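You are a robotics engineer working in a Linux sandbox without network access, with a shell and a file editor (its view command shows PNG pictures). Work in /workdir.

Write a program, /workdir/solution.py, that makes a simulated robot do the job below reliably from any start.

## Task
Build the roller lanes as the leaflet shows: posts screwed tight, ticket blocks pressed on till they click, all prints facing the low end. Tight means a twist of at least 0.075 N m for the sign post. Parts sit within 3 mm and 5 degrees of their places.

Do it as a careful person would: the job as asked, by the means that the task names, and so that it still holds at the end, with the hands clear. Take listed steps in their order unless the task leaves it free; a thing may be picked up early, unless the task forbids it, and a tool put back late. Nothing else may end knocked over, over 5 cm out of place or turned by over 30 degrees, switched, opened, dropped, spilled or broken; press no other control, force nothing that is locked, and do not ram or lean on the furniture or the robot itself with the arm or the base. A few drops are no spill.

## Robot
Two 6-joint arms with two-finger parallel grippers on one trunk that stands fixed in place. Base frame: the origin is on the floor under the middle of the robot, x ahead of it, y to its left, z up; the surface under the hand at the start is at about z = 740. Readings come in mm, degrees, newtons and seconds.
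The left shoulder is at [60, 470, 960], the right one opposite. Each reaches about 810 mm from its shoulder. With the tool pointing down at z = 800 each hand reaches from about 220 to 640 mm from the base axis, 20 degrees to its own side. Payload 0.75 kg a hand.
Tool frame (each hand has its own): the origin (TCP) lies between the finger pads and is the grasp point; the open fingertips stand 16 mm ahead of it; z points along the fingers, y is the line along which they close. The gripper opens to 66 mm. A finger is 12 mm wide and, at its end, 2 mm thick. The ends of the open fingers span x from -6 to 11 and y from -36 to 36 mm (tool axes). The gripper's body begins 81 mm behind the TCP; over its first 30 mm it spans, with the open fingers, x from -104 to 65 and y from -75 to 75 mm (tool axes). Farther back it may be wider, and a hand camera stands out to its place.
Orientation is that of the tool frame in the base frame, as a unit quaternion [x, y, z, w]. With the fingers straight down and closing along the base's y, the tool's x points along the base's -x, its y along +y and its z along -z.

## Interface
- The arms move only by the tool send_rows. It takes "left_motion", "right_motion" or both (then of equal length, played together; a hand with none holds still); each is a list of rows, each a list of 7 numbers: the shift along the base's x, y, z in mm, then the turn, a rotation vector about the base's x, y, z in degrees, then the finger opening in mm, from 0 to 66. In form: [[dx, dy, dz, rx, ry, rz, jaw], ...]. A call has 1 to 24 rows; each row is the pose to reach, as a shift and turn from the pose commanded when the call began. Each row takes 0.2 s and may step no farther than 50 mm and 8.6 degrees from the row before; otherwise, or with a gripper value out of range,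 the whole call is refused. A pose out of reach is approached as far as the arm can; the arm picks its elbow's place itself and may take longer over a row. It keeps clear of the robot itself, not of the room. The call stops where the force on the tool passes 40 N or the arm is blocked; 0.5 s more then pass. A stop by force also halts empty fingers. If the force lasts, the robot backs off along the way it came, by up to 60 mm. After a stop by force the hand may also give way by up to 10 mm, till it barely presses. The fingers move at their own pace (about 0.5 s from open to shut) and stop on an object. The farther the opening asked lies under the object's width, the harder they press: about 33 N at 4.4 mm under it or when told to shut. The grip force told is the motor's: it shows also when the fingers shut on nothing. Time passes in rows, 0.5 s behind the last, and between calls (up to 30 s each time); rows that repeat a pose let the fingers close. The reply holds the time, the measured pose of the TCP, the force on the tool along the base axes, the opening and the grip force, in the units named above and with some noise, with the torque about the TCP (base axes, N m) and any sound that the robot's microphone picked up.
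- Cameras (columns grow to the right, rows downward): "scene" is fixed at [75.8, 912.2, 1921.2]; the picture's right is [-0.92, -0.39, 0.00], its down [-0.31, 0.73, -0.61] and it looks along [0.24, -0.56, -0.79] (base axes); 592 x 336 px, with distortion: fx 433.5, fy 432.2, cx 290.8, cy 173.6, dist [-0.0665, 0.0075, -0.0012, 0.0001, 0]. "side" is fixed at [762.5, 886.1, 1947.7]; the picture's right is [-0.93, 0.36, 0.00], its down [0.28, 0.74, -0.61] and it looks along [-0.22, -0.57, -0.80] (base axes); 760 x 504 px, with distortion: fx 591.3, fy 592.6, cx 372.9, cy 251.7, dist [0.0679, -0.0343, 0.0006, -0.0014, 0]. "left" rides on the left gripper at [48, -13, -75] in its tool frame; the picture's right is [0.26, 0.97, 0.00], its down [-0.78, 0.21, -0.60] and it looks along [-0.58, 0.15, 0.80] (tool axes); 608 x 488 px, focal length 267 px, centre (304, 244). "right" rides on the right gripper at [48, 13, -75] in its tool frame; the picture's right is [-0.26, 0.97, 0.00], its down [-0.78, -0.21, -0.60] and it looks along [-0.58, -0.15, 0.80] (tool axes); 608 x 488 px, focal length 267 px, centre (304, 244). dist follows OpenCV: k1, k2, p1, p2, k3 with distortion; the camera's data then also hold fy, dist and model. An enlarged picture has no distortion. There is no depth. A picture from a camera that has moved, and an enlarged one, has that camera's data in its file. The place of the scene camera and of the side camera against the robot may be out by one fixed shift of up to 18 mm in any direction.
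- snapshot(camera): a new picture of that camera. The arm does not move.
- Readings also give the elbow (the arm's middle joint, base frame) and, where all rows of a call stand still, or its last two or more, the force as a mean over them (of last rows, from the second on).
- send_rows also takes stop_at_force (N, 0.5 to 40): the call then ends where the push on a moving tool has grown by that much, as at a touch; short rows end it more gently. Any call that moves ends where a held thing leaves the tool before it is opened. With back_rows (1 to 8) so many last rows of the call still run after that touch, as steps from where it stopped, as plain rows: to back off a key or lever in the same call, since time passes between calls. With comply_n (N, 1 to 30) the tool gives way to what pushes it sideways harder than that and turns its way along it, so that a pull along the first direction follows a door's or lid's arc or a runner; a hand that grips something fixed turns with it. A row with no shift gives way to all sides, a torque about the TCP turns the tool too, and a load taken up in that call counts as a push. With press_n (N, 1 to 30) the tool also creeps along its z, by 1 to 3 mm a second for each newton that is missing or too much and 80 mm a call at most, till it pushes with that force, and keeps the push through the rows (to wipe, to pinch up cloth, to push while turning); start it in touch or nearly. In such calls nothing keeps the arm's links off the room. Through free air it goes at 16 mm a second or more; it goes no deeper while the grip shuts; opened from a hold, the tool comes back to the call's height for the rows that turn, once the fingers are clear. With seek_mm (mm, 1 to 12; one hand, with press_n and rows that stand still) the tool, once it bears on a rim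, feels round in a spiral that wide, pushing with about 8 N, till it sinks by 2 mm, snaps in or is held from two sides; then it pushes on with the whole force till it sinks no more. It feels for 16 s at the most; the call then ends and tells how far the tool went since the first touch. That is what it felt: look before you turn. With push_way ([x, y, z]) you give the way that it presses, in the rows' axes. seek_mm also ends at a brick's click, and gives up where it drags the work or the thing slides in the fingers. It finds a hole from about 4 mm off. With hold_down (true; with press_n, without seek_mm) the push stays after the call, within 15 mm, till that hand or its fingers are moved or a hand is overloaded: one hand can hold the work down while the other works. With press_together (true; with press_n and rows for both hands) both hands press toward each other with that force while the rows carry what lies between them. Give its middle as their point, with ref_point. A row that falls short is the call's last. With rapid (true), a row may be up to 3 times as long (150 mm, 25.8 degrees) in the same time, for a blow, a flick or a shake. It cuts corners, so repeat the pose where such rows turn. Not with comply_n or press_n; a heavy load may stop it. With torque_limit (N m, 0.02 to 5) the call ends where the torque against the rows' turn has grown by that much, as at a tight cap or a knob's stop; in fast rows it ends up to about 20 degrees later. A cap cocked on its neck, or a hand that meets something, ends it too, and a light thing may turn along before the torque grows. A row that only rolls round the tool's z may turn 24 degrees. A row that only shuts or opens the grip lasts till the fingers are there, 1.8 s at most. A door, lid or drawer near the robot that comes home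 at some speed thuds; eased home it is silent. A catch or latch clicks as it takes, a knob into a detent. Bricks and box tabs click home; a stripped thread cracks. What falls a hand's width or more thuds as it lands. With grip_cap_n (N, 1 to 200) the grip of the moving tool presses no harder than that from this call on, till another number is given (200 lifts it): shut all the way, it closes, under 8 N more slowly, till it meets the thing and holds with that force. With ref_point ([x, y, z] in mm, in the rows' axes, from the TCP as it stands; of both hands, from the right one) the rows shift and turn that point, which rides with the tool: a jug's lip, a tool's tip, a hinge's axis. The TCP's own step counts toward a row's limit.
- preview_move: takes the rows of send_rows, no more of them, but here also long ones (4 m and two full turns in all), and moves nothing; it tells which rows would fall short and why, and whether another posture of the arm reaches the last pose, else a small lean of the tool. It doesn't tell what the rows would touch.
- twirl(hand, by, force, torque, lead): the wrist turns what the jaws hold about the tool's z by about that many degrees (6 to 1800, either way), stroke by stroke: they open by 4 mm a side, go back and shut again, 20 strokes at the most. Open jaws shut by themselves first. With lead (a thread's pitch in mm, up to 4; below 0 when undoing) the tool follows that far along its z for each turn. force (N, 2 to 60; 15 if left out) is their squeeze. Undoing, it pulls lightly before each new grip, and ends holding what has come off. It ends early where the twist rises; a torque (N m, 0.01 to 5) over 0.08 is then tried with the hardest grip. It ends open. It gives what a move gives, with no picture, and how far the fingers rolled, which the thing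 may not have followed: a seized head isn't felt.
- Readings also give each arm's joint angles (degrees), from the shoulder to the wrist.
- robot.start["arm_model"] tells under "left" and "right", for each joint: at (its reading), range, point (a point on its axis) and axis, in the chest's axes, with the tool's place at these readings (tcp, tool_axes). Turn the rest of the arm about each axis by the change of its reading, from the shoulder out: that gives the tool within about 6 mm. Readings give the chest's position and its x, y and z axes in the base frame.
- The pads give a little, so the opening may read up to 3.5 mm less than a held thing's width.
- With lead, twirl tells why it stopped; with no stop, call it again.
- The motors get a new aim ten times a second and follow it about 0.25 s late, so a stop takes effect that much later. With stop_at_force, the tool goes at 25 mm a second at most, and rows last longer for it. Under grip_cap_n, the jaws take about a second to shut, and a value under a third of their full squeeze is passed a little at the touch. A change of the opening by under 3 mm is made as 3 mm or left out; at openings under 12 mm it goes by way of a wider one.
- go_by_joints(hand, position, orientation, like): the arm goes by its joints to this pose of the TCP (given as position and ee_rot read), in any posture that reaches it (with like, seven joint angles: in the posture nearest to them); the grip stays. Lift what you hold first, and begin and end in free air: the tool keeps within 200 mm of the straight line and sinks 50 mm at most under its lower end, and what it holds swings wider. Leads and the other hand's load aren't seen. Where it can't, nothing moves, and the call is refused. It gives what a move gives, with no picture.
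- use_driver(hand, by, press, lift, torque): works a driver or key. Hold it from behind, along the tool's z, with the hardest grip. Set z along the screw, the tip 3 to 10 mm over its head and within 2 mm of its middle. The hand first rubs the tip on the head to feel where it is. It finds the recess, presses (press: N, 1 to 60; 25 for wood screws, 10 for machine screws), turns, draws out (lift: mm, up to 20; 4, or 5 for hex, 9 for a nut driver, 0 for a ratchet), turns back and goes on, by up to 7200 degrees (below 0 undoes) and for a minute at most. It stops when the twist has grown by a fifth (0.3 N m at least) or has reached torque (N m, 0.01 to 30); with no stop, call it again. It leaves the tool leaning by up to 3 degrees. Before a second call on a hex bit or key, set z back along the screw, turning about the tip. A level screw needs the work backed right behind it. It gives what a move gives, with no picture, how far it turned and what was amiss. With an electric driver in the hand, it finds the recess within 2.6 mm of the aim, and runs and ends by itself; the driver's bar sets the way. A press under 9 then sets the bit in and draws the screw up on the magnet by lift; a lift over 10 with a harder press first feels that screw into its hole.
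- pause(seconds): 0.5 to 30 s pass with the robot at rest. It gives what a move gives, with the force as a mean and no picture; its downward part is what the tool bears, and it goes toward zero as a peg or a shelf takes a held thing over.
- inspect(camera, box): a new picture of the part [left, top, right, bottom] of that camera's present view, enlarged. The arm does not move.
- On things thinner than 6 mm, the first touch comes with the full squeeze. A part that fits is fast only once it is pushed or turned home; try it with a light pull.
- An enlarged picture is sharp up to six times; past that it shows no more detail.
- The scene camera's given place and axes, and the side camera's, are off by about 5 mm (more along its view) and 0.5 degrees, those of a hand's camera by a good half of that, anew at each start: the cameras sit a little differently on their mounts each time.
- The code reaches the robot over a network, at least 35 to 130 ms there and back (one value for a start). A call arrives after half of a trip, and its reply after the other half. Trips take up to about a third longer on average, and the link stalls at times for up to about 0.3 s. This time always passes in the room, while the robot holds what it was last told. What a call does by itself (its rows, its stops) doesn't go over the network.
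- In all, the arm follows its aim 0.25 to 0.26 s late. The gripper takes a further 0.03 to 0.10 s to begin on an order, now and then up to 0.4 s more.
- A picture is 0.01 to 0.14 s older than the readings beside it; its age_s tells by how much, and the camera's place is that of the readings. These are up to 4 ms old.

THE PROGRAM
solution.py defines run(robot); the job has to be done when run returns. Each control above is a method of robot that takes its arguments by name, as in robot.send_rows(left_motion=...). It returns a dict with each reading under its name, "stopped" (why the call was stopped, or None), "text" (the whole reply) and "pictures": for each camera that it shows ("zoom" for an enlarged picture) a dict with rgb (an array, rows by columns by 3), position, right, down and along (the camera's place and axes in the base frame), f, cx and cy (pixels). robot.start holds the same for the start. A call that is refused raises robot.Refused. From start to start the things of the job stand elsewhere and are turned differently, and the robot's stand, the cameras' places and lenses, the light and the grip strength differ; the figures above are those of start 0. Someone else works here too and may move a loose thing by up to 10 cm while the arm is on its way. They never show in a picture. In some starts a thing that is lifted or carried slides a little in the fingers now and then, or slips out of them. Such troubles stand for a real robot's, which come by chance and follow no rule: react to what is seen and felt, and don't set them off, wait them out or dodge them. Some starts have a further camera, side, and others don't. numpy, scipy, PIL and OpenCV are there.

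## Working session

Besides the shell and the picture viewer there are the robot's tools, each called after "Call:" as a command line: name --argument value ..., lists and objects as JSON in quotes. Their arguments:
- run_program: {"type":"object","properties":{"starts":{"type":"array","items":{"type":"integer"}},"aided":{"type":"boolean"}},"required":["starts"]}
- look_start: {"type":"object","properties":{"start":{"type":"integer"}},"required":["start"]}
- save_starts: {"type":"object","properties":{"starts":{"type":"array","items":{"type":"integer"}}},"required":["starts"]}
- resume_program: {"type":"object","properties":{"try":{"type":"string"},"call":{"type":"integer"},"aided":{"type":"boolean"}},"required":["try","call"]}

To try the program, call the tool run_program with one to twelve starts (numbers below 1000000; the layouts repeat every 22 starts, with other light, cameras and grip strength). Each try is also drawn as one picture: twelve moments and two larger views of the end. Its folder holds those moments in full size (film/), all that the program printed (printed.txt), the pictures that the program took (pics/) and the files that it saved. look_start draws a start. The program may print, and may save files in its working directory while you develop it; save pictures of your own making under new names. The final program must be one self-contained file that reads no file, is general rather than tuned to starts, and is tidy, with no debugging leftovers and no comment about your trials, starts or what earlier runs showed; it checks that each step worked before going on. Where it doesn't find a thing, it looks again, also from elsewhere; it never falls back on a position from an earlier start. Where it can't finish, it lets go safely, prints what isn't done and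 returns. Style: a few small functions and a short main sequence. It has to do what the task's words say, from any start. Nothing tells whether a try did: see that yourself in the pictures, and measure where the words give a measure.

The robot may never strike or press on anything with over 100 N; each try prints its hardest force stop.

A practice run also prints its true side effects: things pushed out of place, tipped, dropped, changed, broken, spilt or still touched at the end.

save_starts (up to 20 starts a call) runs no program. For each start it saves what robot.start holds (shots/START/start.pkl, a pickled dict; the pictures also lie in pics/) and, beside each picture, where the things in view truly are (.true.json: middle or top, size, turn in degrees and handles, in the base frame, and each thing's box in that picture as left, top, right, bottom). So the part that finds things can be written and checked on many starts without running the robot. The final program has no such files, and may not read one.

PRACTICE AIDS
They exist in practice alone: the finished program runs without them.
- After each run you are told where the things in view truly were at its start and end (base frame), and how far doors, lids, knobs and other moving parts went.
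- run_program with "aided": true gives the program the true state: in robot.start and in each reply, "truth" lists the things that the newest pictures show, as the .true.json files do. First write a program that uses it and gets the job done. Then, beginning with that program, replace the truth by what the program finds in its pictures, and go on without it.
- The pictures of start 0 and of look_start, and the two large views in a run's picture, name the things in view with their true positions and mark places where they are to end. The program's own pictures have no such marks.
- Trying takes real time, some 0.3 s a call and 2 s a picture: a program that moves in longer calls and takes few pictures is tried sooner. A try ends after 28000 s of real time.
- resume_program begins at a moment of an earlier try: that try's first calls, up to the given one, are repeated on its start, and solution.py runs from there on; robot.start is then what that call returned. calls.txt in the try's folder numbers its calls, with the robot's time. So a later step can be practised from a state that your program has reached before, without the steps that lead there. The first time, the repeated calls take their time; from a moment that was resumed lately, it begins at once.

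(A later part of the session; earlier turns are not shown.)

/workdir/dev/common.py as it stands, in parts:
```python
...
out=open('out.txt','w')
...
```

Call:
run_program --starts '[104,137,105,76,98,82]' --aided true

```text
start 104: the program ran to its end; ended at 1122 s after 665 calls; force stops 0; side effects: lanes stop is still touched; picture: runs/045_start104/film.png
truly, at the start (base frame, mm): lane deck middle [530.0, -18.0, 756.0], turned -83.0 degrees; side rail middle [437.0, -191.0, 778.0], turned -92.0 degrees; side rail middle [435.0, -241.0, 778.0], turned -92.0 degrees; side rail middle [434.0, -291.0, 778.0], turned -92.0 degrees; roller middle [322.0, 393.0, 751.0], turned 89.0 degrees; roller middle [324.0, 204.0, 751.0], turned 175.0 degrees; roller middle [711.0, 307.0, 751.0], turned 150.0 degrees; roller middle [548.0, 352.0, 757.0], turned -90.0 degrees; roller middle [319.0, 59.0, 751.0], turned 99.0 degrees; roller middle [342.0, 266.0, 754.0], turned 25.0 degrees; roller middle [496.0, 228.0, 757.0], turned -90.0 degrees; roller middle [681.0, 163.0, 751.0], turned -166.0 degrees; front stop middle [346.0, -373.0, 774.0], turned -92.0 degrees; front stop middle [396.0, -374.0, 774.0], turned -92.0 degrees; header sign middle [717.0, -335.0, 765.0], turned 145.0 degrees; sign post middle [472.0, -352.0, 815.0], turned -92.0 degrees
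truly, at the end (base frame, mm): lane deck middle [439.0, 18.0, 756.0], turned -86.0 degrees; side rail middle [432.0, 113.0, 784.0], turned -86.0 degrees; side rail middle [439.0, 18.0, 784.0], turned -86.0 degrees; side rail middle [446.0, -78.0, 784.0], turned -85.0 degrees; roller middle [322.0, 393.0, 751.0], turned 89.0 degrees; roller middle [324.0, 204.0, 751.0], turned 175.0 degrees; roller middle [711.0, 307.0, 751.0], turned 150.0 degrees; roller middle [548.0, 352.0, 757.0], turned -90.0 degrees; roller middle [518.0, 571.0, 751.0], turned 54.0 degrees; roller middle [342.0, 266.0, 754.0], turned 25.0 degrees; roller middle [496.0, 228.0, 757.0], turned -90.0 degrees; roller middle [398.0, 627.0, 751.0], turned -32.0 degrees; front stop middle [349.0, -34.0, 795.0], turned 94.0 degrees; front stop middle [312.0, -11.0, 1098.0], turned -138.0 degrees; header sign middle [717.0, -335.0, 765.0], turned 145.0 degrees; sign post middle [472.0, -352.0, 815.0], turned -92.0 degrees
Not done: set stop
GAVE UP

start 137: the program ran to its end; ended at 982 s after 566 calls; force stops 0; side effects: none; picture: runs/045_start137/film.png
truly, at the start (base frame, mm): lane deck middle [503.0, 1.0, 756.0], turned 89.0 degrees; side rail middle [578.0, -180.0, 778.0], turned -106.0 degrees; side rail middle [564.0, -228.0, 778.0], turned -106.0 degrees; side rail middle [550.0, -276.0, 778.0], turned -106.0 degrees; roller middle [316.0, 353.0, 751.0], turned -113.0 degrees; roller middle [372.0, 495.0, 751.0], turned 23.0 degrees; roller middle [561.0, 459.0, 751.0], turned -51.0 degrees; roller middle [539.0, 335.0, 757.0], turned -90.0 degrees; roller middle [382.0, 211.0, 757.0], turned -90.0 degrees; roller middle [318.0, -95.0, 751.0], turned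 111.0 degrees; roller middle [486.0, 211.0, 757.0], turned -90.0 degrees; roller middle [538.0, 211.0, 757.0], turned -90.0 degrees; front stop middle [444.0, -334.0, 774.0], turned -106.0 degrees; front stop middle [492.0, -348.0, 774.0], turned -106.0 degrees; header sign middle [538.0, -495.0, 765.0], turned -173.0 degrees; sign post middle [571.0, -345.0, 815.0], turned -106.0 degrees
truly, at the end (base frame, mm): lane deck middle [419.0, 15.0, 756.0], turned 89.0 degrees; side rail middle [419.0, 111.0, 784.0], turned 90.0 degrees; side rail middle [417.0, -81.0, 784.0], turned 89.0 degrees; side rail middle [419.0, 15.0, 784.0], turned 90.0 degrees; roller middle [316.0, 353.0, 751.0], turned -113.0 degrees; roller middle [372.0, 495.0, 751.0], turned 23.0 degrees; roller middle [561.0, 459.0, 751.0], turned -51.0 degrees; roller middle [539.0, 335.0, 757.0], turned -90.0 degrees; roller middle [382.0, 211.0, 757.0], turned -90.0 degrees; roller middle [444.0, -606.0, 751.0], turned 111.0 degrees; roller middle [486.0, 211.0, 757.0], turned -90.0 degrees; roller middle [538.0, 211.0, 757.0], turned -90.0 degrees; front stop middle [513.0, 62.0, 797.0], turned -91.0 degrees; front stop middle [512.0, -33.0, 797.0], turned 89.0 degrees; header sign middle [538.0, -495.0, 765.0], turned -173.0 degrees; sign post middle [571.0, -345.0, 815.0], turned -106.0 degrees
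DONE 0

start 105: the program ran to its end; ended at 906 s after 507 calls; force stops 0; side effects: none; picture: runs/045_start105/film.png
truly, at the start (base frame, mm): lane deck middle [448.0, 117.0, 756.0], turned -93.0 degrees; side rail middle [473.0, -128.0, 778.0], turned -101.0 degrees; side rail middle [464.0, -177.0, 778.0], turned -101.0 degrees; side rail middle [454.0, -226.0, 778.0], turned -101.0 degrees; roller middle [322.0, 405.0, 751.0], turned -58.0 degrees; roller middle [351.0, 511.0, 755.0], turned -10.0 degrees; roller middle [522.0, 566.0, 751.0], turned -10.0 degrees; roller middle [677.0, 252.0, 751.0], turned 92.0 degrees; roller middle [652.0, 474.0, 751.0], turned 70.0 degrees; roller middle [444.0, 328.0, 757.0], turned -90.0 degrees; roller middle [496.0, 328.0, 757.0], turned -90.0 degrees; roller middle [548.0, 328.0, 757.0], turned -90.0 degrees; front stop middle [355.0, -293.0, 774.0], turned -101.0 degrees; front stop middle [404.0, -303.0, 774.0], turned -101.0 degrees; header sign middle [757.0, -298.0, 765.0], turned -71.0 degrees; sign post middle [482.0, -292.0, 815.0], turned -101.0 degrees
truly, at the end (base frame, mm): lane deck middle [448.0, 117.0, 756.0], turned -93.0 degrees; side rail middle [452.0, 214.0, 784.0], turned -93.0 degrees; side rail middle [447.0, 117.0, 784.0], turned -93.0 degrees; side rail middle [443.0, 22.0, 784.0], turned -92.0 degrees; roller middle [322.0, 405.0, 751.0], turned -58.0 degrees; roller middle [351.0, 511.0, 755.0], turned -10.0 degrees; roller middle [522.0, 566.0, 751.0], turned -10.0 degrees; roller middle [677.0, 252.0, 751.0], turned 92.0 degrees; roller middle [652.0, 474.0, 751.0], turned 70.0 degrees; roller middle [444.0, 328.0, 757.0], turned -90.0 degrees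; roller middle [496.0, 328.0, 757.0], turned -90.0 degrees; roller middle [548.0, 328.0, 757.0], turned -90.0 degrees; front stop middle [356.0, 174.0, 795.0], turned -93.0 degrees; front stop middle [351.0, 75.0, 797.0], turned 87.0 degrees; header sign middle [757.0, -298.0, 765.0], turned -71.0 degrees; sign post middle [482.0, -292.0, 815.0], turned -101.0 degrees
DONE 1

start 76: the program ran to its end; ended at 1122 s after 653 calls; force stops 0; side effects: none; picture: runs/045_start76/film.png
truly, at the start (base frame, mm): lane deck middle [531.0, 40.0, 756.0], turned -86.0 degrees; side rail middle [440.0, -175.0, 778.0], turned -85.0 degrees; side rail middle [444.0, -224.0, 778.0], turned -85.0 degrees; side rail middle [448.0, -274.0, 778.0], turned -85.0 degrees; roller middle [324.0, 463.0, 751.0], turned 62.0 degrees; roller middle [411.0, 196.0, 751.0], turned -1.0 degrees; roller middle [496.0, 402.0, 757.0], turned -90.0 degrees; roller middle [400.0, 481.0, 755.0], turned -103.0 degrees; roller middle [581.0, 532.0, 751.0], turned -20.0 degrees; roller middle [323.0, 19.0, 751.0], turned -80.0 degrees; roller middle [625.0, 370.0, 751.0], turned 175.0 degrees; roller middle [548.0, 278.0, 757.0], turned -90.0 degrees; front stop middle [370.0, -366.0, 774.0], turned -85.0 degrees; front stop middle [420.0, -362.0, 774.0], turned -85.0 degrees; header sign middle [655.0, -404.0, 765.0], turned 90.0 degrees; sign post middle [493.0, -331.0, 815.0], turned -85.0 degrees
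truly, at the end (base frame, mm): lane deck middle [441.0, 79.0, 756.0], turned -88.0 degrees; side rail middle [438.0, 175.0, 784.0], turned -89.0 degrees; side rail middle [441.0, 78.0, 784.0], turned -88.0 degrees; side rail middle [443.0, -19.0, 784.0], turned -88.0 degrees; roller middle [324.0, 463.0, 751.0], turned 62.0 degrees; roller middle [462.0, 610.0, 751.0], turned 7.0 degrees; roller middle [496.0, 402.0, 757.0], turned -90.0 degrees; roller middle [400.0, 481.0, 755.0], turned -103.0 degrees; roller middle [581.0, 532.0, 751.0], turned -20.0 degrees; roller middle [381.0, 671.0, 751.0], turned 146.0 degrees; roller middle [625.0, 370.0, 751.0], turned 175.0 degrees; roller middle [548.0, 278.0, 757.0], turned -90.0 degrees; front stop middle [348.0, 24.0, 795.0], turned 92.0 degrees; front stop middle [346.0, 121.0, 796.0], turned 92.0 degrees; header sign middle [655.0, -404.0, 765.0], turned 90.0 degrees; sign post middle [493.0, -331.0, 815.0], turned -85.0 degrees
DONE 1

start 98: the program ran to its end; ended at 1201 s after 714 calls; force stops 0; side effects: none; picture: runs/045_start98/film.png
truly, at the start (base frame, mm): lane deck middle [531.0, 40.0, 756.0], turned -86.0 degrees; side rail middle [440.0, -175.0, 778.0], turned -85.0 degrees; side rail middle [444.0, -224.0, 778.0], turned -85.0 degrees; side rail middle [448.0, -274.0, 778.0], turned -85.0 degrees; roller middle [324.0, 463.0, 751.0], turned 62.0 degrees; roller middle [411.0, 196.0, 751.0], turned -1.0 degrees; roller middle [496.0, 402.0, 757.0], turned -90.0 degrees; roller middle [400.0, 481.0, 755.0], turned -103.0 degrees; roller middle [581.0, 532.0, 751.0], turned -20.0 degrees; roller middle [323.0, 19.0, 751.0], turned -80.0 degrees; roller middle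 [625.0, 370.0, 751.0], turned 175.0 degrees; roller middle [548.0, 278.0, 757.0], turned -90.0 degrees; front stop middle [370.0, -366.0, 774.0], turned -85.0 degrees; front stop middle [420.0, -362.0, 774.0], turned -85.0 degrees; header sign middle [655.0, -404.0, 765.0], turned 90.0 degrees; sign post middle [493.0, -331.0, 815.0], turned -85.0 degrees
truly, at the end (base frame, mm): lane deck middle [444.0, 77.0, 756.0], turned -89.0 degrees; side rail middle [443.0, 173.0, 784.0], turned -89.0 degrees; side rail middle [443.0, 77.0, 784.0], turned -89.0 degrees; side rail middle [445.0, -20.0, 784.0], turned -89.0 degrees; roller middle [324.0, 463.0, 751.0], turned 62.0 degrees; roller middle [461.0, 610.0, 751.0], turned 44.0 degrees; roller middle [496.0, 402.0, 757.0], turned -90.0 degrees; roller middle [400.0, 481.0, 755.0], turned -103.0 degrees; roller middle [581.0, 532.0, 751.0], turned -20.0 degrees; roller middle [400.0, 670.0, 751.0], turned -81.0 degrees; roller middle [625.0, 370.0, 751.0], turned 175.0 degrees; roller middle [548.0, 278.0, 757.0], turned -90.0 degrees; front stop middle [351.0, 24.0, 795.0], turned 91.0 degrees; front stop middle [349.0, 123.0, 797.0], turned -90.0 degrees; header sign middle [655.0, -404.0, 765.0], turned 90.0 degrees; sign post middle [492.0, -331.0, 815.0], turned -85.0 degrees
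DONE 1

start 82: the program ran to its end; ended at 1323 s after 786 calls; force stops 0; side effects: none; picture: runs/045_start82/film.png
truly, at the start (base frame, mm): lane deck middle [530.0, -18.0, 756.0], turned -83.0 degrees; side rail middle [437.0, -191.0, 778.0], turned -92.0 degrees; side rail middle [435.0, -241.0, 778.0], turned -92.0 degrees; side rail middle [434.0, -291.0, 778.0], turned -92.0 degrees; roller middle [322.0, 393.0, 751.0], turned 89.0 degrees; roller middle [324.0, 204.0, 751.0], turned 175.0 degrees; roller middle [711.0, 307.0, 751.0], turned 150.0 degrees; roller middle [548.0, 352.0, 757.0], turned -90.0 degrees; roller middle [319.0, 59.0, 751.0], turned 99.0 degrees; roller middle [342.0, 266.0, 754.0], turned 25.0 degrees; roller middle [496.0, 228.0, 757.0], turned -90.0 degrees; roller middle [681.0, 163.0, 751.0], turned -166.0 degrees; front stop middle [346.0, -373.0, 774.0], turned -92.0 degrees; front stop middle [396.0, -374.0, 774.0], turned -92.0 degrees; header sign middle [717.0, -335.0, 765.0], turned 145.0 degrees; sign post middle [472.0, -352.0, 815.0], turned -92.0 degrees
truly, at the end (base frame, mm): lane deck middle [434.0, 23.0, 756.0], turned -85.0 degrees; side rail middle [426.0, 119.0, 784.0], turned -85.0 degrees; side rail middle [433.0, 23.0, 784.0], turned -85.0 degrees; side rail middle [442.0, -73.0, 784.0], turned -85.0 degrees; roller middle [322.0, 393.0, 751.0], turned 89.0 degrees; roller middle [324.0, 204.0, 751.0], turned 175.0 degrees; roller middle [711.0, 307.0, 751.0], turned 150.0 degrees; roller middle [548.0, 352.0, 757.0], turned -90.0 degrees; roller middle [477.0, 630.0, 751.0], turned -171.0 degrees; roller middle [342.0, 266.0, 754.0], turned 25.0 degrees; roller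 middle [496.0, 228.0, 757.0], turned -90.0 degrees; roller middle [420.0, 567.0, 751.0], turned -30.0 degrees; front stop middle [344.0, -36.0, 795.0], turned 95.0 degrees; front stop middle [336.0, 62.0, 797.0], turned -85.0 degrees; header sign middle [717.0, -335.0, 765.0], turned 145.0 degrees; sign post middle [471.0, -352.0, 815.0], turned -91.0 degrees
DONE 1
```

```bash
cd /workdir; cat > tools/t122.py <<'E'
import glob,re,sys
def nums(s): return [float(x) for x in re.findall(r'-?\d+\.?\d*(?:e-?\d+)?',s)]
for d in sorted(glob.glob('/workdir/runs/%s_start*'%sys.argv[1])):
    s=''; on=False
    for l in open(d+'/out.txt'):
        if l.startswith('plan stop'): on=True; s+='\n'+d[-8:]+' '+' '.join(l.split())[:100]
        if not on: continue
        v=nums(l)
        if l.startswith('TRIAL'): s+='\n  %4.1f'%v[0]
        if 'held stop' in l: s+=' | h%.2f(%.1f %.1f p%.0f)'%(v[0],v[2],v[4],v[6])
        if 'lowered' in l: s+=' low %.0f'%v[2]
        if 'jiggle ' in l: s+=' [%.1f:%.1f,%.1f]'%(v[0],v[1],v[4])
        if 'jiggled' in l: s+=' => %.1f F%.0f'%(v[2],v[5])
        if 'seat stop' in l: s+=' seat %.2f %.1f %.1f p%.1f'%(v[0],v[2],v[4],v[6])
        if 'TROUBLE' in l: s+='\n  '+l[:50]
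        if l.startswith('== call') : on=False
    print(s)
E
python3 tools/t122.py 045
```

```text
start104 plan stop [ 343.57 -373.61 774. ] 0.5 right [0 0] [ -2.5 0. 49. -180. 0. 0. ]
   2.2 | h0.80(0.3 -2.1 p-0) low -14 [0.7:1.5,1.0] [-0.7:-1.6,1.2] [1.3:2.9,1.3] [-1.3:-2.1,2.4] => -4.0 F10
  -2.2 | h0.72(1.6 -8.5 p-14) low -23
   3.5 | h0.76(-1.7 10.7 p2) low -2
  -3.5 | h0.81(0.3 0.9 p0) low -15 [0.7:2.0,0.3] [-0.7:0.2,0.7] [1.3:2.8,0.8] [-1.3:-1.1,1.8] [2.0:5.4,1.9] [-2.0:-4.5,4.0] => -6.6 F12
   0.0 | h0.73(0.8 -6.9 p13) low -21 [0.7:0.9,2.2] => -15.3 F20 | h0.85(-3.1 7.5 p-18) low -14 [0.7:1.6,0.1] [-0.7:-0.1,0.5] [1.3:2.0,0.5] [-1.3:-2.1,2.1] => -6.2 F11 seat 0.87 0.4 -3.5 p1.0
start104 plan stop [ 395.8 -375.68 774. ] 7.3 right [0 0] [ 30.97 0. 44.58 -0. -130. -0. ] | h0.70(0.3 -2.4 p0)
   2.2 | h0.88(1.9 -1.0 p-1) low -17 [0.7:0.2,-0.0] [-0.7:0.4,0.3] [1.3:1.3,0.5] [-1.3:-0.0,1.0] [2.0:2.3,1.6] [-2.0:-0.7,2.1] => -11.8 F19
  -2.2 | h0.86(1.1 -2.0 p-14)
   3.5 | h0.83(-0.3 0.2 p0) low -4
  -3.5 | h0.82(0.1 -0.2 p-2)
   0.0 | h0.84(0.2 -0.2 p-0) | h0.84(-0.1 0.1 p0) | h0.81(-1.3 -0.9 p2)
  TROUBLE the fingers missed the stop [('build', 223

start105 plan stop [ 351.35 -295.34 774. ] 3.3 right [0 0] [ 2.58 -0. 48.97 -169.14 0. 61.56]
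   2.2 | h0.81(0.1 -0.0 p-0) low -0
  -2.2 | h0.80(0.2 -0.1 p-0) low -14 [0.7:0.5,0.6] [-0.7:-1.2,0.5] [1.3:1.4,2.2] => -7.5 F9
   3.5 | h0.74(0.8 -1.2 p-9)
  -3.5 | h0.81(0.2 0.3 p0)
   0.0 | h0.84(0.1 -0.2 p0) | h0.81(-0.3 -0.8 p-1) | h0.92(0.2 0.9 p1) | h0.78(-0.7 1.3 p2)
  TROUBLE the stop is not where it was [('build', 22
start105 plan stop [ 400.82 -305.34 774. ] 4.7 right [0 0] [ -3.76 0. 48.41 0. 130. 0. ]
   2.2 | h0.79(-0.1 -1.0 p-1) low -1
  -2.2 | h0.79(-0.3 -0.5 p-1) low -15 [0.7:0.5,0.0] [-0.7:-0.3,1.3] [1.3:0.3,1.6] [-1.3:-1.5,4.5] => -9.4 F10
   3.5 | h0.70(-0.2 -0.7 p-4) low -19 [0.7:-0.7,1.5] [-0.7:-1.1,2.5] => -3.5 F9
  -3.5 | h0.79(-1.9 -0.0 p13)
   0.0 | h0.73(-0.2 0.1 p0) | h0.78(0.2 -0.1 p-1) | h0.70(-0.1 0.5 p2) | h0.76(0.7 -1.9 p1) | h0.82(0.1 -0.8 p-0) low -0 seat 0.89 -0.2 -0.1 p0.8

start137 plan stop [ 445.14 -336.77 774. ] 5.8 right [0 0] [ 3.76 -0. 48.41 -163.14 0. 76.07]
   2.2 | h0.79(-0.5 0.2 p-0) low -13 [0.7:-0.6,0.2] [-0.7:-1.3,0.2] [1.3:-0.5,1.7] [-1.3:-1.7,1.7] [2.0:-0.1,4.5] => -8.2 F11
  -2.2 | h0.70(-0.7 -3.4 p-6)
   3.5 | h0.78(2.2 2.4 p-1)
  -3.5 | h0.82(-0.0 -0.2 p-0)
   0.0 | h0.82(-0.1 0.2 p-0) | h0.79(0.0 -0.2 p-0) | h0.90(0.2 0.0 p1) | h0.74(-0.2 -0.1 p-0) | h0.82(-1.2 0.5 p-1) low 0 seat 0.82 0.3 -0.5 p0.1
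start137 plan stop [ 493.45 -352.48 774. ] 4.6 right [0 0] [ -3.76 0. 48.41 0. 130. 0. ]
   2.2 | h0.83(-0.3 1.5 p-3) low -13 [0.7:0.4,0.1] [-0.7:0.3,0.2] [1.3:1.3,1.2] [-1.3:-0.6,3.5] => -3.8 F9
  -2.2 | h0.73(2.3 -1.9 p-14) low -1
   3.5 | h0.78(-0.5 -0.8 p-1) low -14 [0.7:0.1,-0.0] [-0.7:-1.1,1.1] [1.3:0.4,1.3] [-1.3:-2.0,4.1] => -6.9 F12
  -3.5 | h0.84(2.0 -1.0 p-13) low -15 [0.7:1.7,-0.1] [-0.7:1.6,0.2] [1.3:2.4,1.4] [-1.3:-1.2,2.6] => -5.6 F9
   0.0 | h0.83(-1.8 1.3 p13) low -0 | h0.79(-0.4 -0.6 p-0) low -1 seat 0.89 -0.1 0.6 p0.6

_start76 plan stop [ 361.13 -361.47 774. ] 0.6 right [0 0] [ -3.68 0. 48.46 179.32 -0. 15.69]
   2.2 | h0.80(0.2 -1.5 p0) low -13 [0.7:0.8,0.3] [-0.7:-0.6,1.1] [1.3:1.4,2.2] => -7.1 F13
  -2.2 | h0.82(-0.7 -0.2 p-7) low -16 [0.7:2.5,0.8] [-0.7:-0.0,1.9] [1.3:2.0,2.3] => -10.8 F10
   3.5 | h0.82(1.3 -0.7 p5) low -14 [0.7:2.0,0.7] [-0.7:-1.0,1.1] [1.3:3.1,0.8] [-1.3:-2.3,2.2] => -9.4 F10
  -3.5 | h0.87(0.8 -0.3 p-7) low -16 [0.7:0.9,0.2] [-0.7:-0.7,1.0] [1.3:1.5,1.2] [-1.3:-2.4,3.8] => -7.0 F8
   0.0 | h0.79(-1.6 1.0 p15) low -2 | h0.86(1.1 -1.0 p-2) low -16 [0.7:2.2,0.4] [-0.7:-1.3,2.7] => -0.6 F9 seat 0.85 -0.2 2.3 p-0.8
_start76 plan stop [ 412.05 -361.46 774. ] 7.0 right [0 0] [ 30.41 0. 45.76 -0. -140. -0. ] | h0.88(1.4 -0.7 p1)
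   2.2 | h0.90(2.0 3.4 p0)
  -2.2 | h0.91(-0.3 0.3 p-0) low -2
   3.5 | h0.84(0.7 -0.4 p2)
  -3.5 | h0.90(-0.6 0.4 p-2) low -15 [0.7:0.4,0.5] [-0.7:0.1,2.7] => -3.2 F8
   0.0 | h0.90(-1.1 0.1 p11) low -16 [0.7:-0.2,0.0] [-0.7:-1.6,-0.0] [1.3:0.4,0.0] [-1.3:-3.7,-0.3] [2.0:3.7,-0.0] [-2.0:-5.7,-0.3] [0.0:-2.3,0.6] => -15.6 F9 | h0.90(-0.2 0.2 p-1) low -16 [0.7:0.2,0.1] [-0.7:-2.8,-0.2] [1.3:0.9,0.1] [-1.3:-1.1,0.2] [2.0:3.8,0.0] [-2.0:-6.9,-0.5] [0.0:-1.4,0.4] => -15.0 F8 seat 0.80 -0.2 -3.6 p-0.9

_start82 plan stop [ 344.32 -373.38 774. ] 0.5 right [0 0] [ -2.5 0. 49. -180. 0. 0. ]
   2.2 | h0.68(0.2 -1.8 p-0) low -9 [0.7:1.2,1.5] [-0.7:-1.6,2.2] => -3.6 F10
  -2.2 | h0.71(1.7 -4.0 p-16) low -17 [0.7:1.2,1.1] [-0.7:-1.3,1.9] [1.3:2.0,2.1] => -9.1 F18
   3.5 | h0.61(8.5 -6.1 p7) low -15 [0.7:1.0,0.8] [-0.7:0.7,0.8] [1.3:3.3,1.0] [-1.3:-0.3,0.7] [2.0:4.7,1.0] [-2.0:-1.7,0.7] [0.0:-0.5,0.9] => -13.9 F10
  -3.5 | h0.74(-5.6 5.5 p-13) low -2
   0.0 | h0.75(1.6 -2.4 p-2) low -4 | h0.75(-2.1 0.4 p-0) low -2 seat 0.78 0.4 0.8 p1.0
_start82 plan stop [ 395.81 -376.36 774. ] 7.0 right [0 0] [ 30.41 0. 45.76 -0. -140. -0. ] | h0.76(0.9 -1.4 p0)
   2.2 | h0.89(0.4 0.8 p0) low -15 [0.7:1.1,0.7] [-0.7:-0.6,2.2] => -3.7 F8
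  -2.2 | h0.87(-1.5 0.7 p10) low -16 [0.7:2.8,-0.1] [-0.7:0.6,0.2] [1.3:3.7,0.1] [-1.3:-1.4,0.3] [2.0:5.2,0.3] [-2.0:-2.6,0.6] [0.0:0.7,0.1] => -16.3 F12
   3.5 | h0.89(-0.6 -0.2 p1) low -16 [0.7:0.9,0.4] [-0.7:-1.7,1.9] [1.3:0.9,3.6] => -3.9 F9
  -3.5 | h0.81(-0.4 -0.3 p12) low -17 [0.7:2.7,0.5] [-0.7:-0.5,0.9] [1.3:4.4,1.2] [-1.3:-0.5,1.4] [2.0:6.4,1.6] [-2.0:-2.3,1.4] [0.0:-0.3,2.1] => -13.7 F20
   0.0 | h0.90(-0.0 -0.6 p-12) low -2 | h0.87(0.5 -0.8 p-0) low -2 seat 0.76 -0.1 4.4 p-0.2

_start98 plan stop [ 362.33 -364.11 774. ] 0.6 right [0 0] [ -3.68 0. 48.46 179.32 -0. 15.69]
   2.2 | h0.90(0.8 -2.3 p0) low -15 [0.7:2.3,0.0] [-0.7:1.5,-0.0] [1.3:3.7,-0.2] [-1.3:-1.5,1.3] [2.0:5.3,0.6] [-2.0:-3.7,2.6] => -7.0 F9
  -2.2 | h0.92(1.5 -0.8 p-11) low -16 [0.7:1.2,-0.1] [-0.7:0.4,0.6] [1.3:2.0,0.7] [-1.3:-0.7,2.3] => -6.4 F8
   3.5 | h0.81(-1.5 0.6 p14) low -15 [0.7:1.3,1.6] [-0.7:-2.5,3.7] => -4.9 F10
  -3.5 | h0.90(1.9 -1.5 p-14) low -15 [0.7:1.2,-0.1] [-0.7:0.1,1.5] [1.3:1.6,1.3] [-1.3:-3.3,3.7] => -5.6 F7
   0.0 | h0.78(-1.4 0.6 p14) low -2 | h0.77(-0.0 -0.0 p0) low -2 seat 0.94 -0.2 1.6 p-0.7
_start98 plan stop [ 410.95 -361.63 774. ] 7.0 right [0 0] [ 30.41 0. 45.76 -0. -140. -0. ] | h0.73(1.8 -1.3 p-0)
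   2.2 | h0.86(0.0 2.2 p0) low -1
  -2.2 | h0.83(-1.6 0.1 p13) low -17 [0.7:1.9,0.1] [-0.7:-0.0,0.5] [1.3:4.2,0.2] [-1.3:0.9,0.3] [2.0:6.1,0.2] [-2.0:-1.5,0.7] [0.0:-0.5,0.5] => -16.2 F11
   3.5 | h0.90(0.1 -0.4 p0) low -14 [0.7:1.8,0.6] [-0.7:-0.3,1.7] [1.3:2.9,2.4] => -3.0 F8
  -3.5 | h0.91(-2.4 1.7 p12) low -14 [0.7:2.1,0.1] [-0.7:1.5,0.1] [1.3:3.3,0.4] [-1.3:-0.7,0.5] [2.0:7.2,1.4] [-2.0:-3.5,1.3] [0.0:-1.0,1.7] => -12.5 F14
   0.0 | h0.86(0.2 -0.6 p-5) low -1 | h0.89(-0.2 0.2 p0) low -0 seat 0.87 -0.3 4.7 p-1.1
```

```bash
cd /workdir; grep -h "AUDIT.*front stop" runs/04[1-4]_start*/out.txt | sed 's/.*\] \[(/(/' | awk 'length>70' | tr -d "'" | head -40; grep -A1 "TROUBLE" runs/045_start{76,98,82}/out.txt | cut -c1-200
```

```text
(front stop, [-49.0, -94.0, 36.0], 0.0, 0), (front stop, [49.0, -94.0, 36.0], 0.0, 0)]
(front stop, [-50.0, -94.0, 36.0], 0.0, 0), (front stop, [46.0, -95.0, 36.0], 0.0, 0)]
(front stop, [-47.0, -94.0, 36.0], 0.0, 0), (front stop, [50.0, -93.0, 36.0], 0.0, 0)]
(front stop, [47.0, -94.0, 36.0], 0.0, 0), (front stop, [-48.0, -95.0, 36.0], 0.0, 0)]
(front stop, [47.0, -94.0, 36.0], 180.0, 0), (front stop, [-48.0, -94.0, 36.0], 0.0, 0)]
(front stop, [46.0, -93.0, 36.0], 0.0, 0), (front stop, [-49.0, -93.0, 36.0], 0.0, 0)]
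(front stop, [-49.0, -95.0, 36.0], 180.0, 0), (front stop, [50.0, -95.0, 36.0], 1.0, 0)]
(front stop, [-48.0, -93.0, 36.0], 0.0, 0), (front stop, [48.0, -94.0, 36.0], 179.0, 0)]
(front stop, [-49.0, -95.0, 36.0], 180.0, 0), (front stop, [46.0, -94.0, 36.0], 180.0, 0)]
(front stop, [48.0, -95.0, 36.0], 181.0, 0), (front stop, [-49.0, -95.0, 36.0], 0.0, 0)]
(front stop, [-50.0, -95.0, 36.0], 0.0, 0), (front stop, [50.0, -94.0, 36.0], 180.0, 0)]
(front stop, [49.0, -94.0, 36.0], -1.0, 0), (front stop, [-50.0, -93.0, 36.0], 0.0, 0)]
(front stop, [-49.0, -93.0, 36.0], 180.0, 0), (front stop, [48.0, -94.0, 36.0], 0.0, 0)]
(front stop, [47.0, -94.0, 36.0], 179.0, 0), (front stop, [-49.0, -93.0, 36.0], 0.0, 0)]
(front stop, [47.0, -94.0, 36.0], 0.0, 0), (front stop, [-49.0, -94.0, 36.0], 0.0, 0)]
(front stop, [-49.0, -93.0, 36.0], 0.0, 0), (front stop, [47.0, -94.0, 36.0], 0.0, 0)]
(front stop, [-50.0, -93.0, 36.0], 180.0, 0), (front stop, [49.0, -94.0, 36.0], 0.0, 0)]
(front stop, [-48.0, -93.0, 36.0], 1.0, 0), (front stop, [49.0, -93.0, 36.0], 0.0, 0)]
(front stop, [-48.0, -94.0, 36.0], 181.0, 0), (front stop, [50.0, -93.0, 36.0], 0.0, 0)]
(front stop, [-50.0, -93.0, 36.0], 180.0, 0), (front stop, [49.0, -94.0, 36.0], 179.0, 0)]
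(front stop, [-48.0, -94.0, 36.0], 0.0, 0), (front stop, [50.0, -94.0, 36.0], 0.0, 0)]
(front stop, [47.0, -93.0, 36.0], 0.0, 0), (front stop, [-48.0, -95.0, 36.0], 0.0, 0)]
(front stop, [50.0, -95.0, 35.0], 180.0, 7), (front stop, [-49.0, -94.0, 36.0], 0.0, 0)]
(front stop, [48.0, -93.0, 36.0], 180.0, 0), (front stop, [-49.0, -94.0, 36.0], 0.0, 0)]
(front stop, [-49.0, -93.0, 36.0], 180.0, 0), (front stop, [49.0, -94.0, 33.0], 180.0, 4)]
(front stop, [48.0, -93.0, 36.0], 180.0, 0), (front stop, [-49.0, -95.0, 36.0], 0.0, 0)]
(front stop, [-50.0, -93.0, 36.0], 180.0, 0), (front stop, [45.0, -95.0, 35.0], 180.0, 6)]
(front stop, [-48.0, -93.0, 36.0], 0.0, 0), (front stop, [47.0, -94.0, 36.0], 179.0, 0)]
(front stop, [-47.0, -93.0, 36.0], -1.0, 0), (front stop, [49.0, -94.0, 36.0], 179.0, 0)]
runs/045_start76/out.txt:TROUBLE the roller is not where it was [('build', 2227), ('make_room', 2152), ('move_aside', 1870), ('pick', 1651), ('sight_part', 1538)]
runs/045_start76/out.txt-    [s002]
--
runs/045_start98/out.txt:TROUBLE the right arm was stopped: stopped in row 4 (right hand): the held thing left the tool; the commanded pose is now the measured one [('build', 2234), ('install', 1930),
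runs/045_start98/out.txt-    [s025]
--
runs/045_start82/out.txt:TROUBLE the header is not where it was [('build', 2227), ('make_room', 2145), ('move_aside', 1870), ('pick', 1651), ('sight_part', 1538)]
runs/045_start82/out.txt-    [s003]
```

```bash
cd /workdir; cat > tools/aud.py <<'E'
import glob,re,sys,ast
W={'side rail':[(x,0,22.5) for x in(-96,0,96)],'front stop':[(x,-94,36) for x in(-48,48)],'roller':[(x,-60+48*k,19+5*k) for x in(-48,48) for k in range(4)],'header sign':[(0,124,125)],'sign post':[(x,126,60) for x in(-48,48)]}
for pat in sys.argv[1:]:
  for d in sorted(glob.glob('/workdir/runs/%s_start*'%pat)):
    last={}
    for n,l in enumerate(open(d+'/out.txt')):
        if 'AUDIT deck' in l:
            items=ast.literal_eval(l[l.index('] [')+2:])
            for name in {i[0] for i in items}: last[name]=(n+1,[i for i in items if i[0]==name])
    for name,(n,items) in last.items():
        for _,p,yaw,tilt in items:
            if name not in W: continue
            e=min(([a-b for a,b in zip(p,w)] for w in W[name]),key=lambda e:sum(x*x for x in e)); y=(yaw+90)%180-90
            if sum(x*x for x in e)**.5>2.9 or (tilt>2 and name!='roller') or (abs(y)>2 and name!='sign post'): print(d[14:],'l.%d'%n,name,e,y,tilt)
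E
python3 tools/aud.py 039 '04?'
```

```text
039_start67 l.372 roller [3.0, 1.0, 0.0] 0.0 4
039_start73 l.431 roller [-3.0, 0.0, 0.0] 0.0 4
040_start69 l.635 front stop [-3.0, 0.0, 0.0] 0.0 0
040_start73 l.685 front stop [-3.0, 0.0, 0.0] 0.0 1
040_start73 l.685 front stop [-4.0, 0.0, -2.0] 0.0 5
041_start74 l.432 roller [-3.0, 1.0, 0.0] 0.0 86
043_start96 l.476 roller [3.0, -1.0, 0.0] -1.0 34
044_start102 l.389 roller [3.0, 1.0, 0.0] -1.0 26
044_start102 l.389 roller [3.0, 0.0, 0.0] 0.0 34
044_start102 l.389 roller [3.0, -1.0, 0.0] 0.0 26
044_start102 l.531 front stop [2.0, -1.0, -1.0] 0.0 7
044_start104 l.636 front stop [1.0, 0.0, -3.0] 0.0 4
044_start107 l.607 front stop [-3.0, -1.0, -1.0] 0.0 6
045_start104 l.365 front stop [-1.0, 1.0, -3.0] 0.0 4
045_start105 l.343 front stop [-4.0, -1.0, -2.0] 0.0 5
045_start76 l.419 front stop [4.0, -1.0, -2.0] 0.0 5
045_start76 l.419 front stop [3.0, 1.0, -1.0] 0.0 6
045_start82 l.486 front stop [3.0, -1.0, -2.0] 0.0 5
045_start98 l.468 front stop [3.0, 0.0, -2.0] 0.0 5
```

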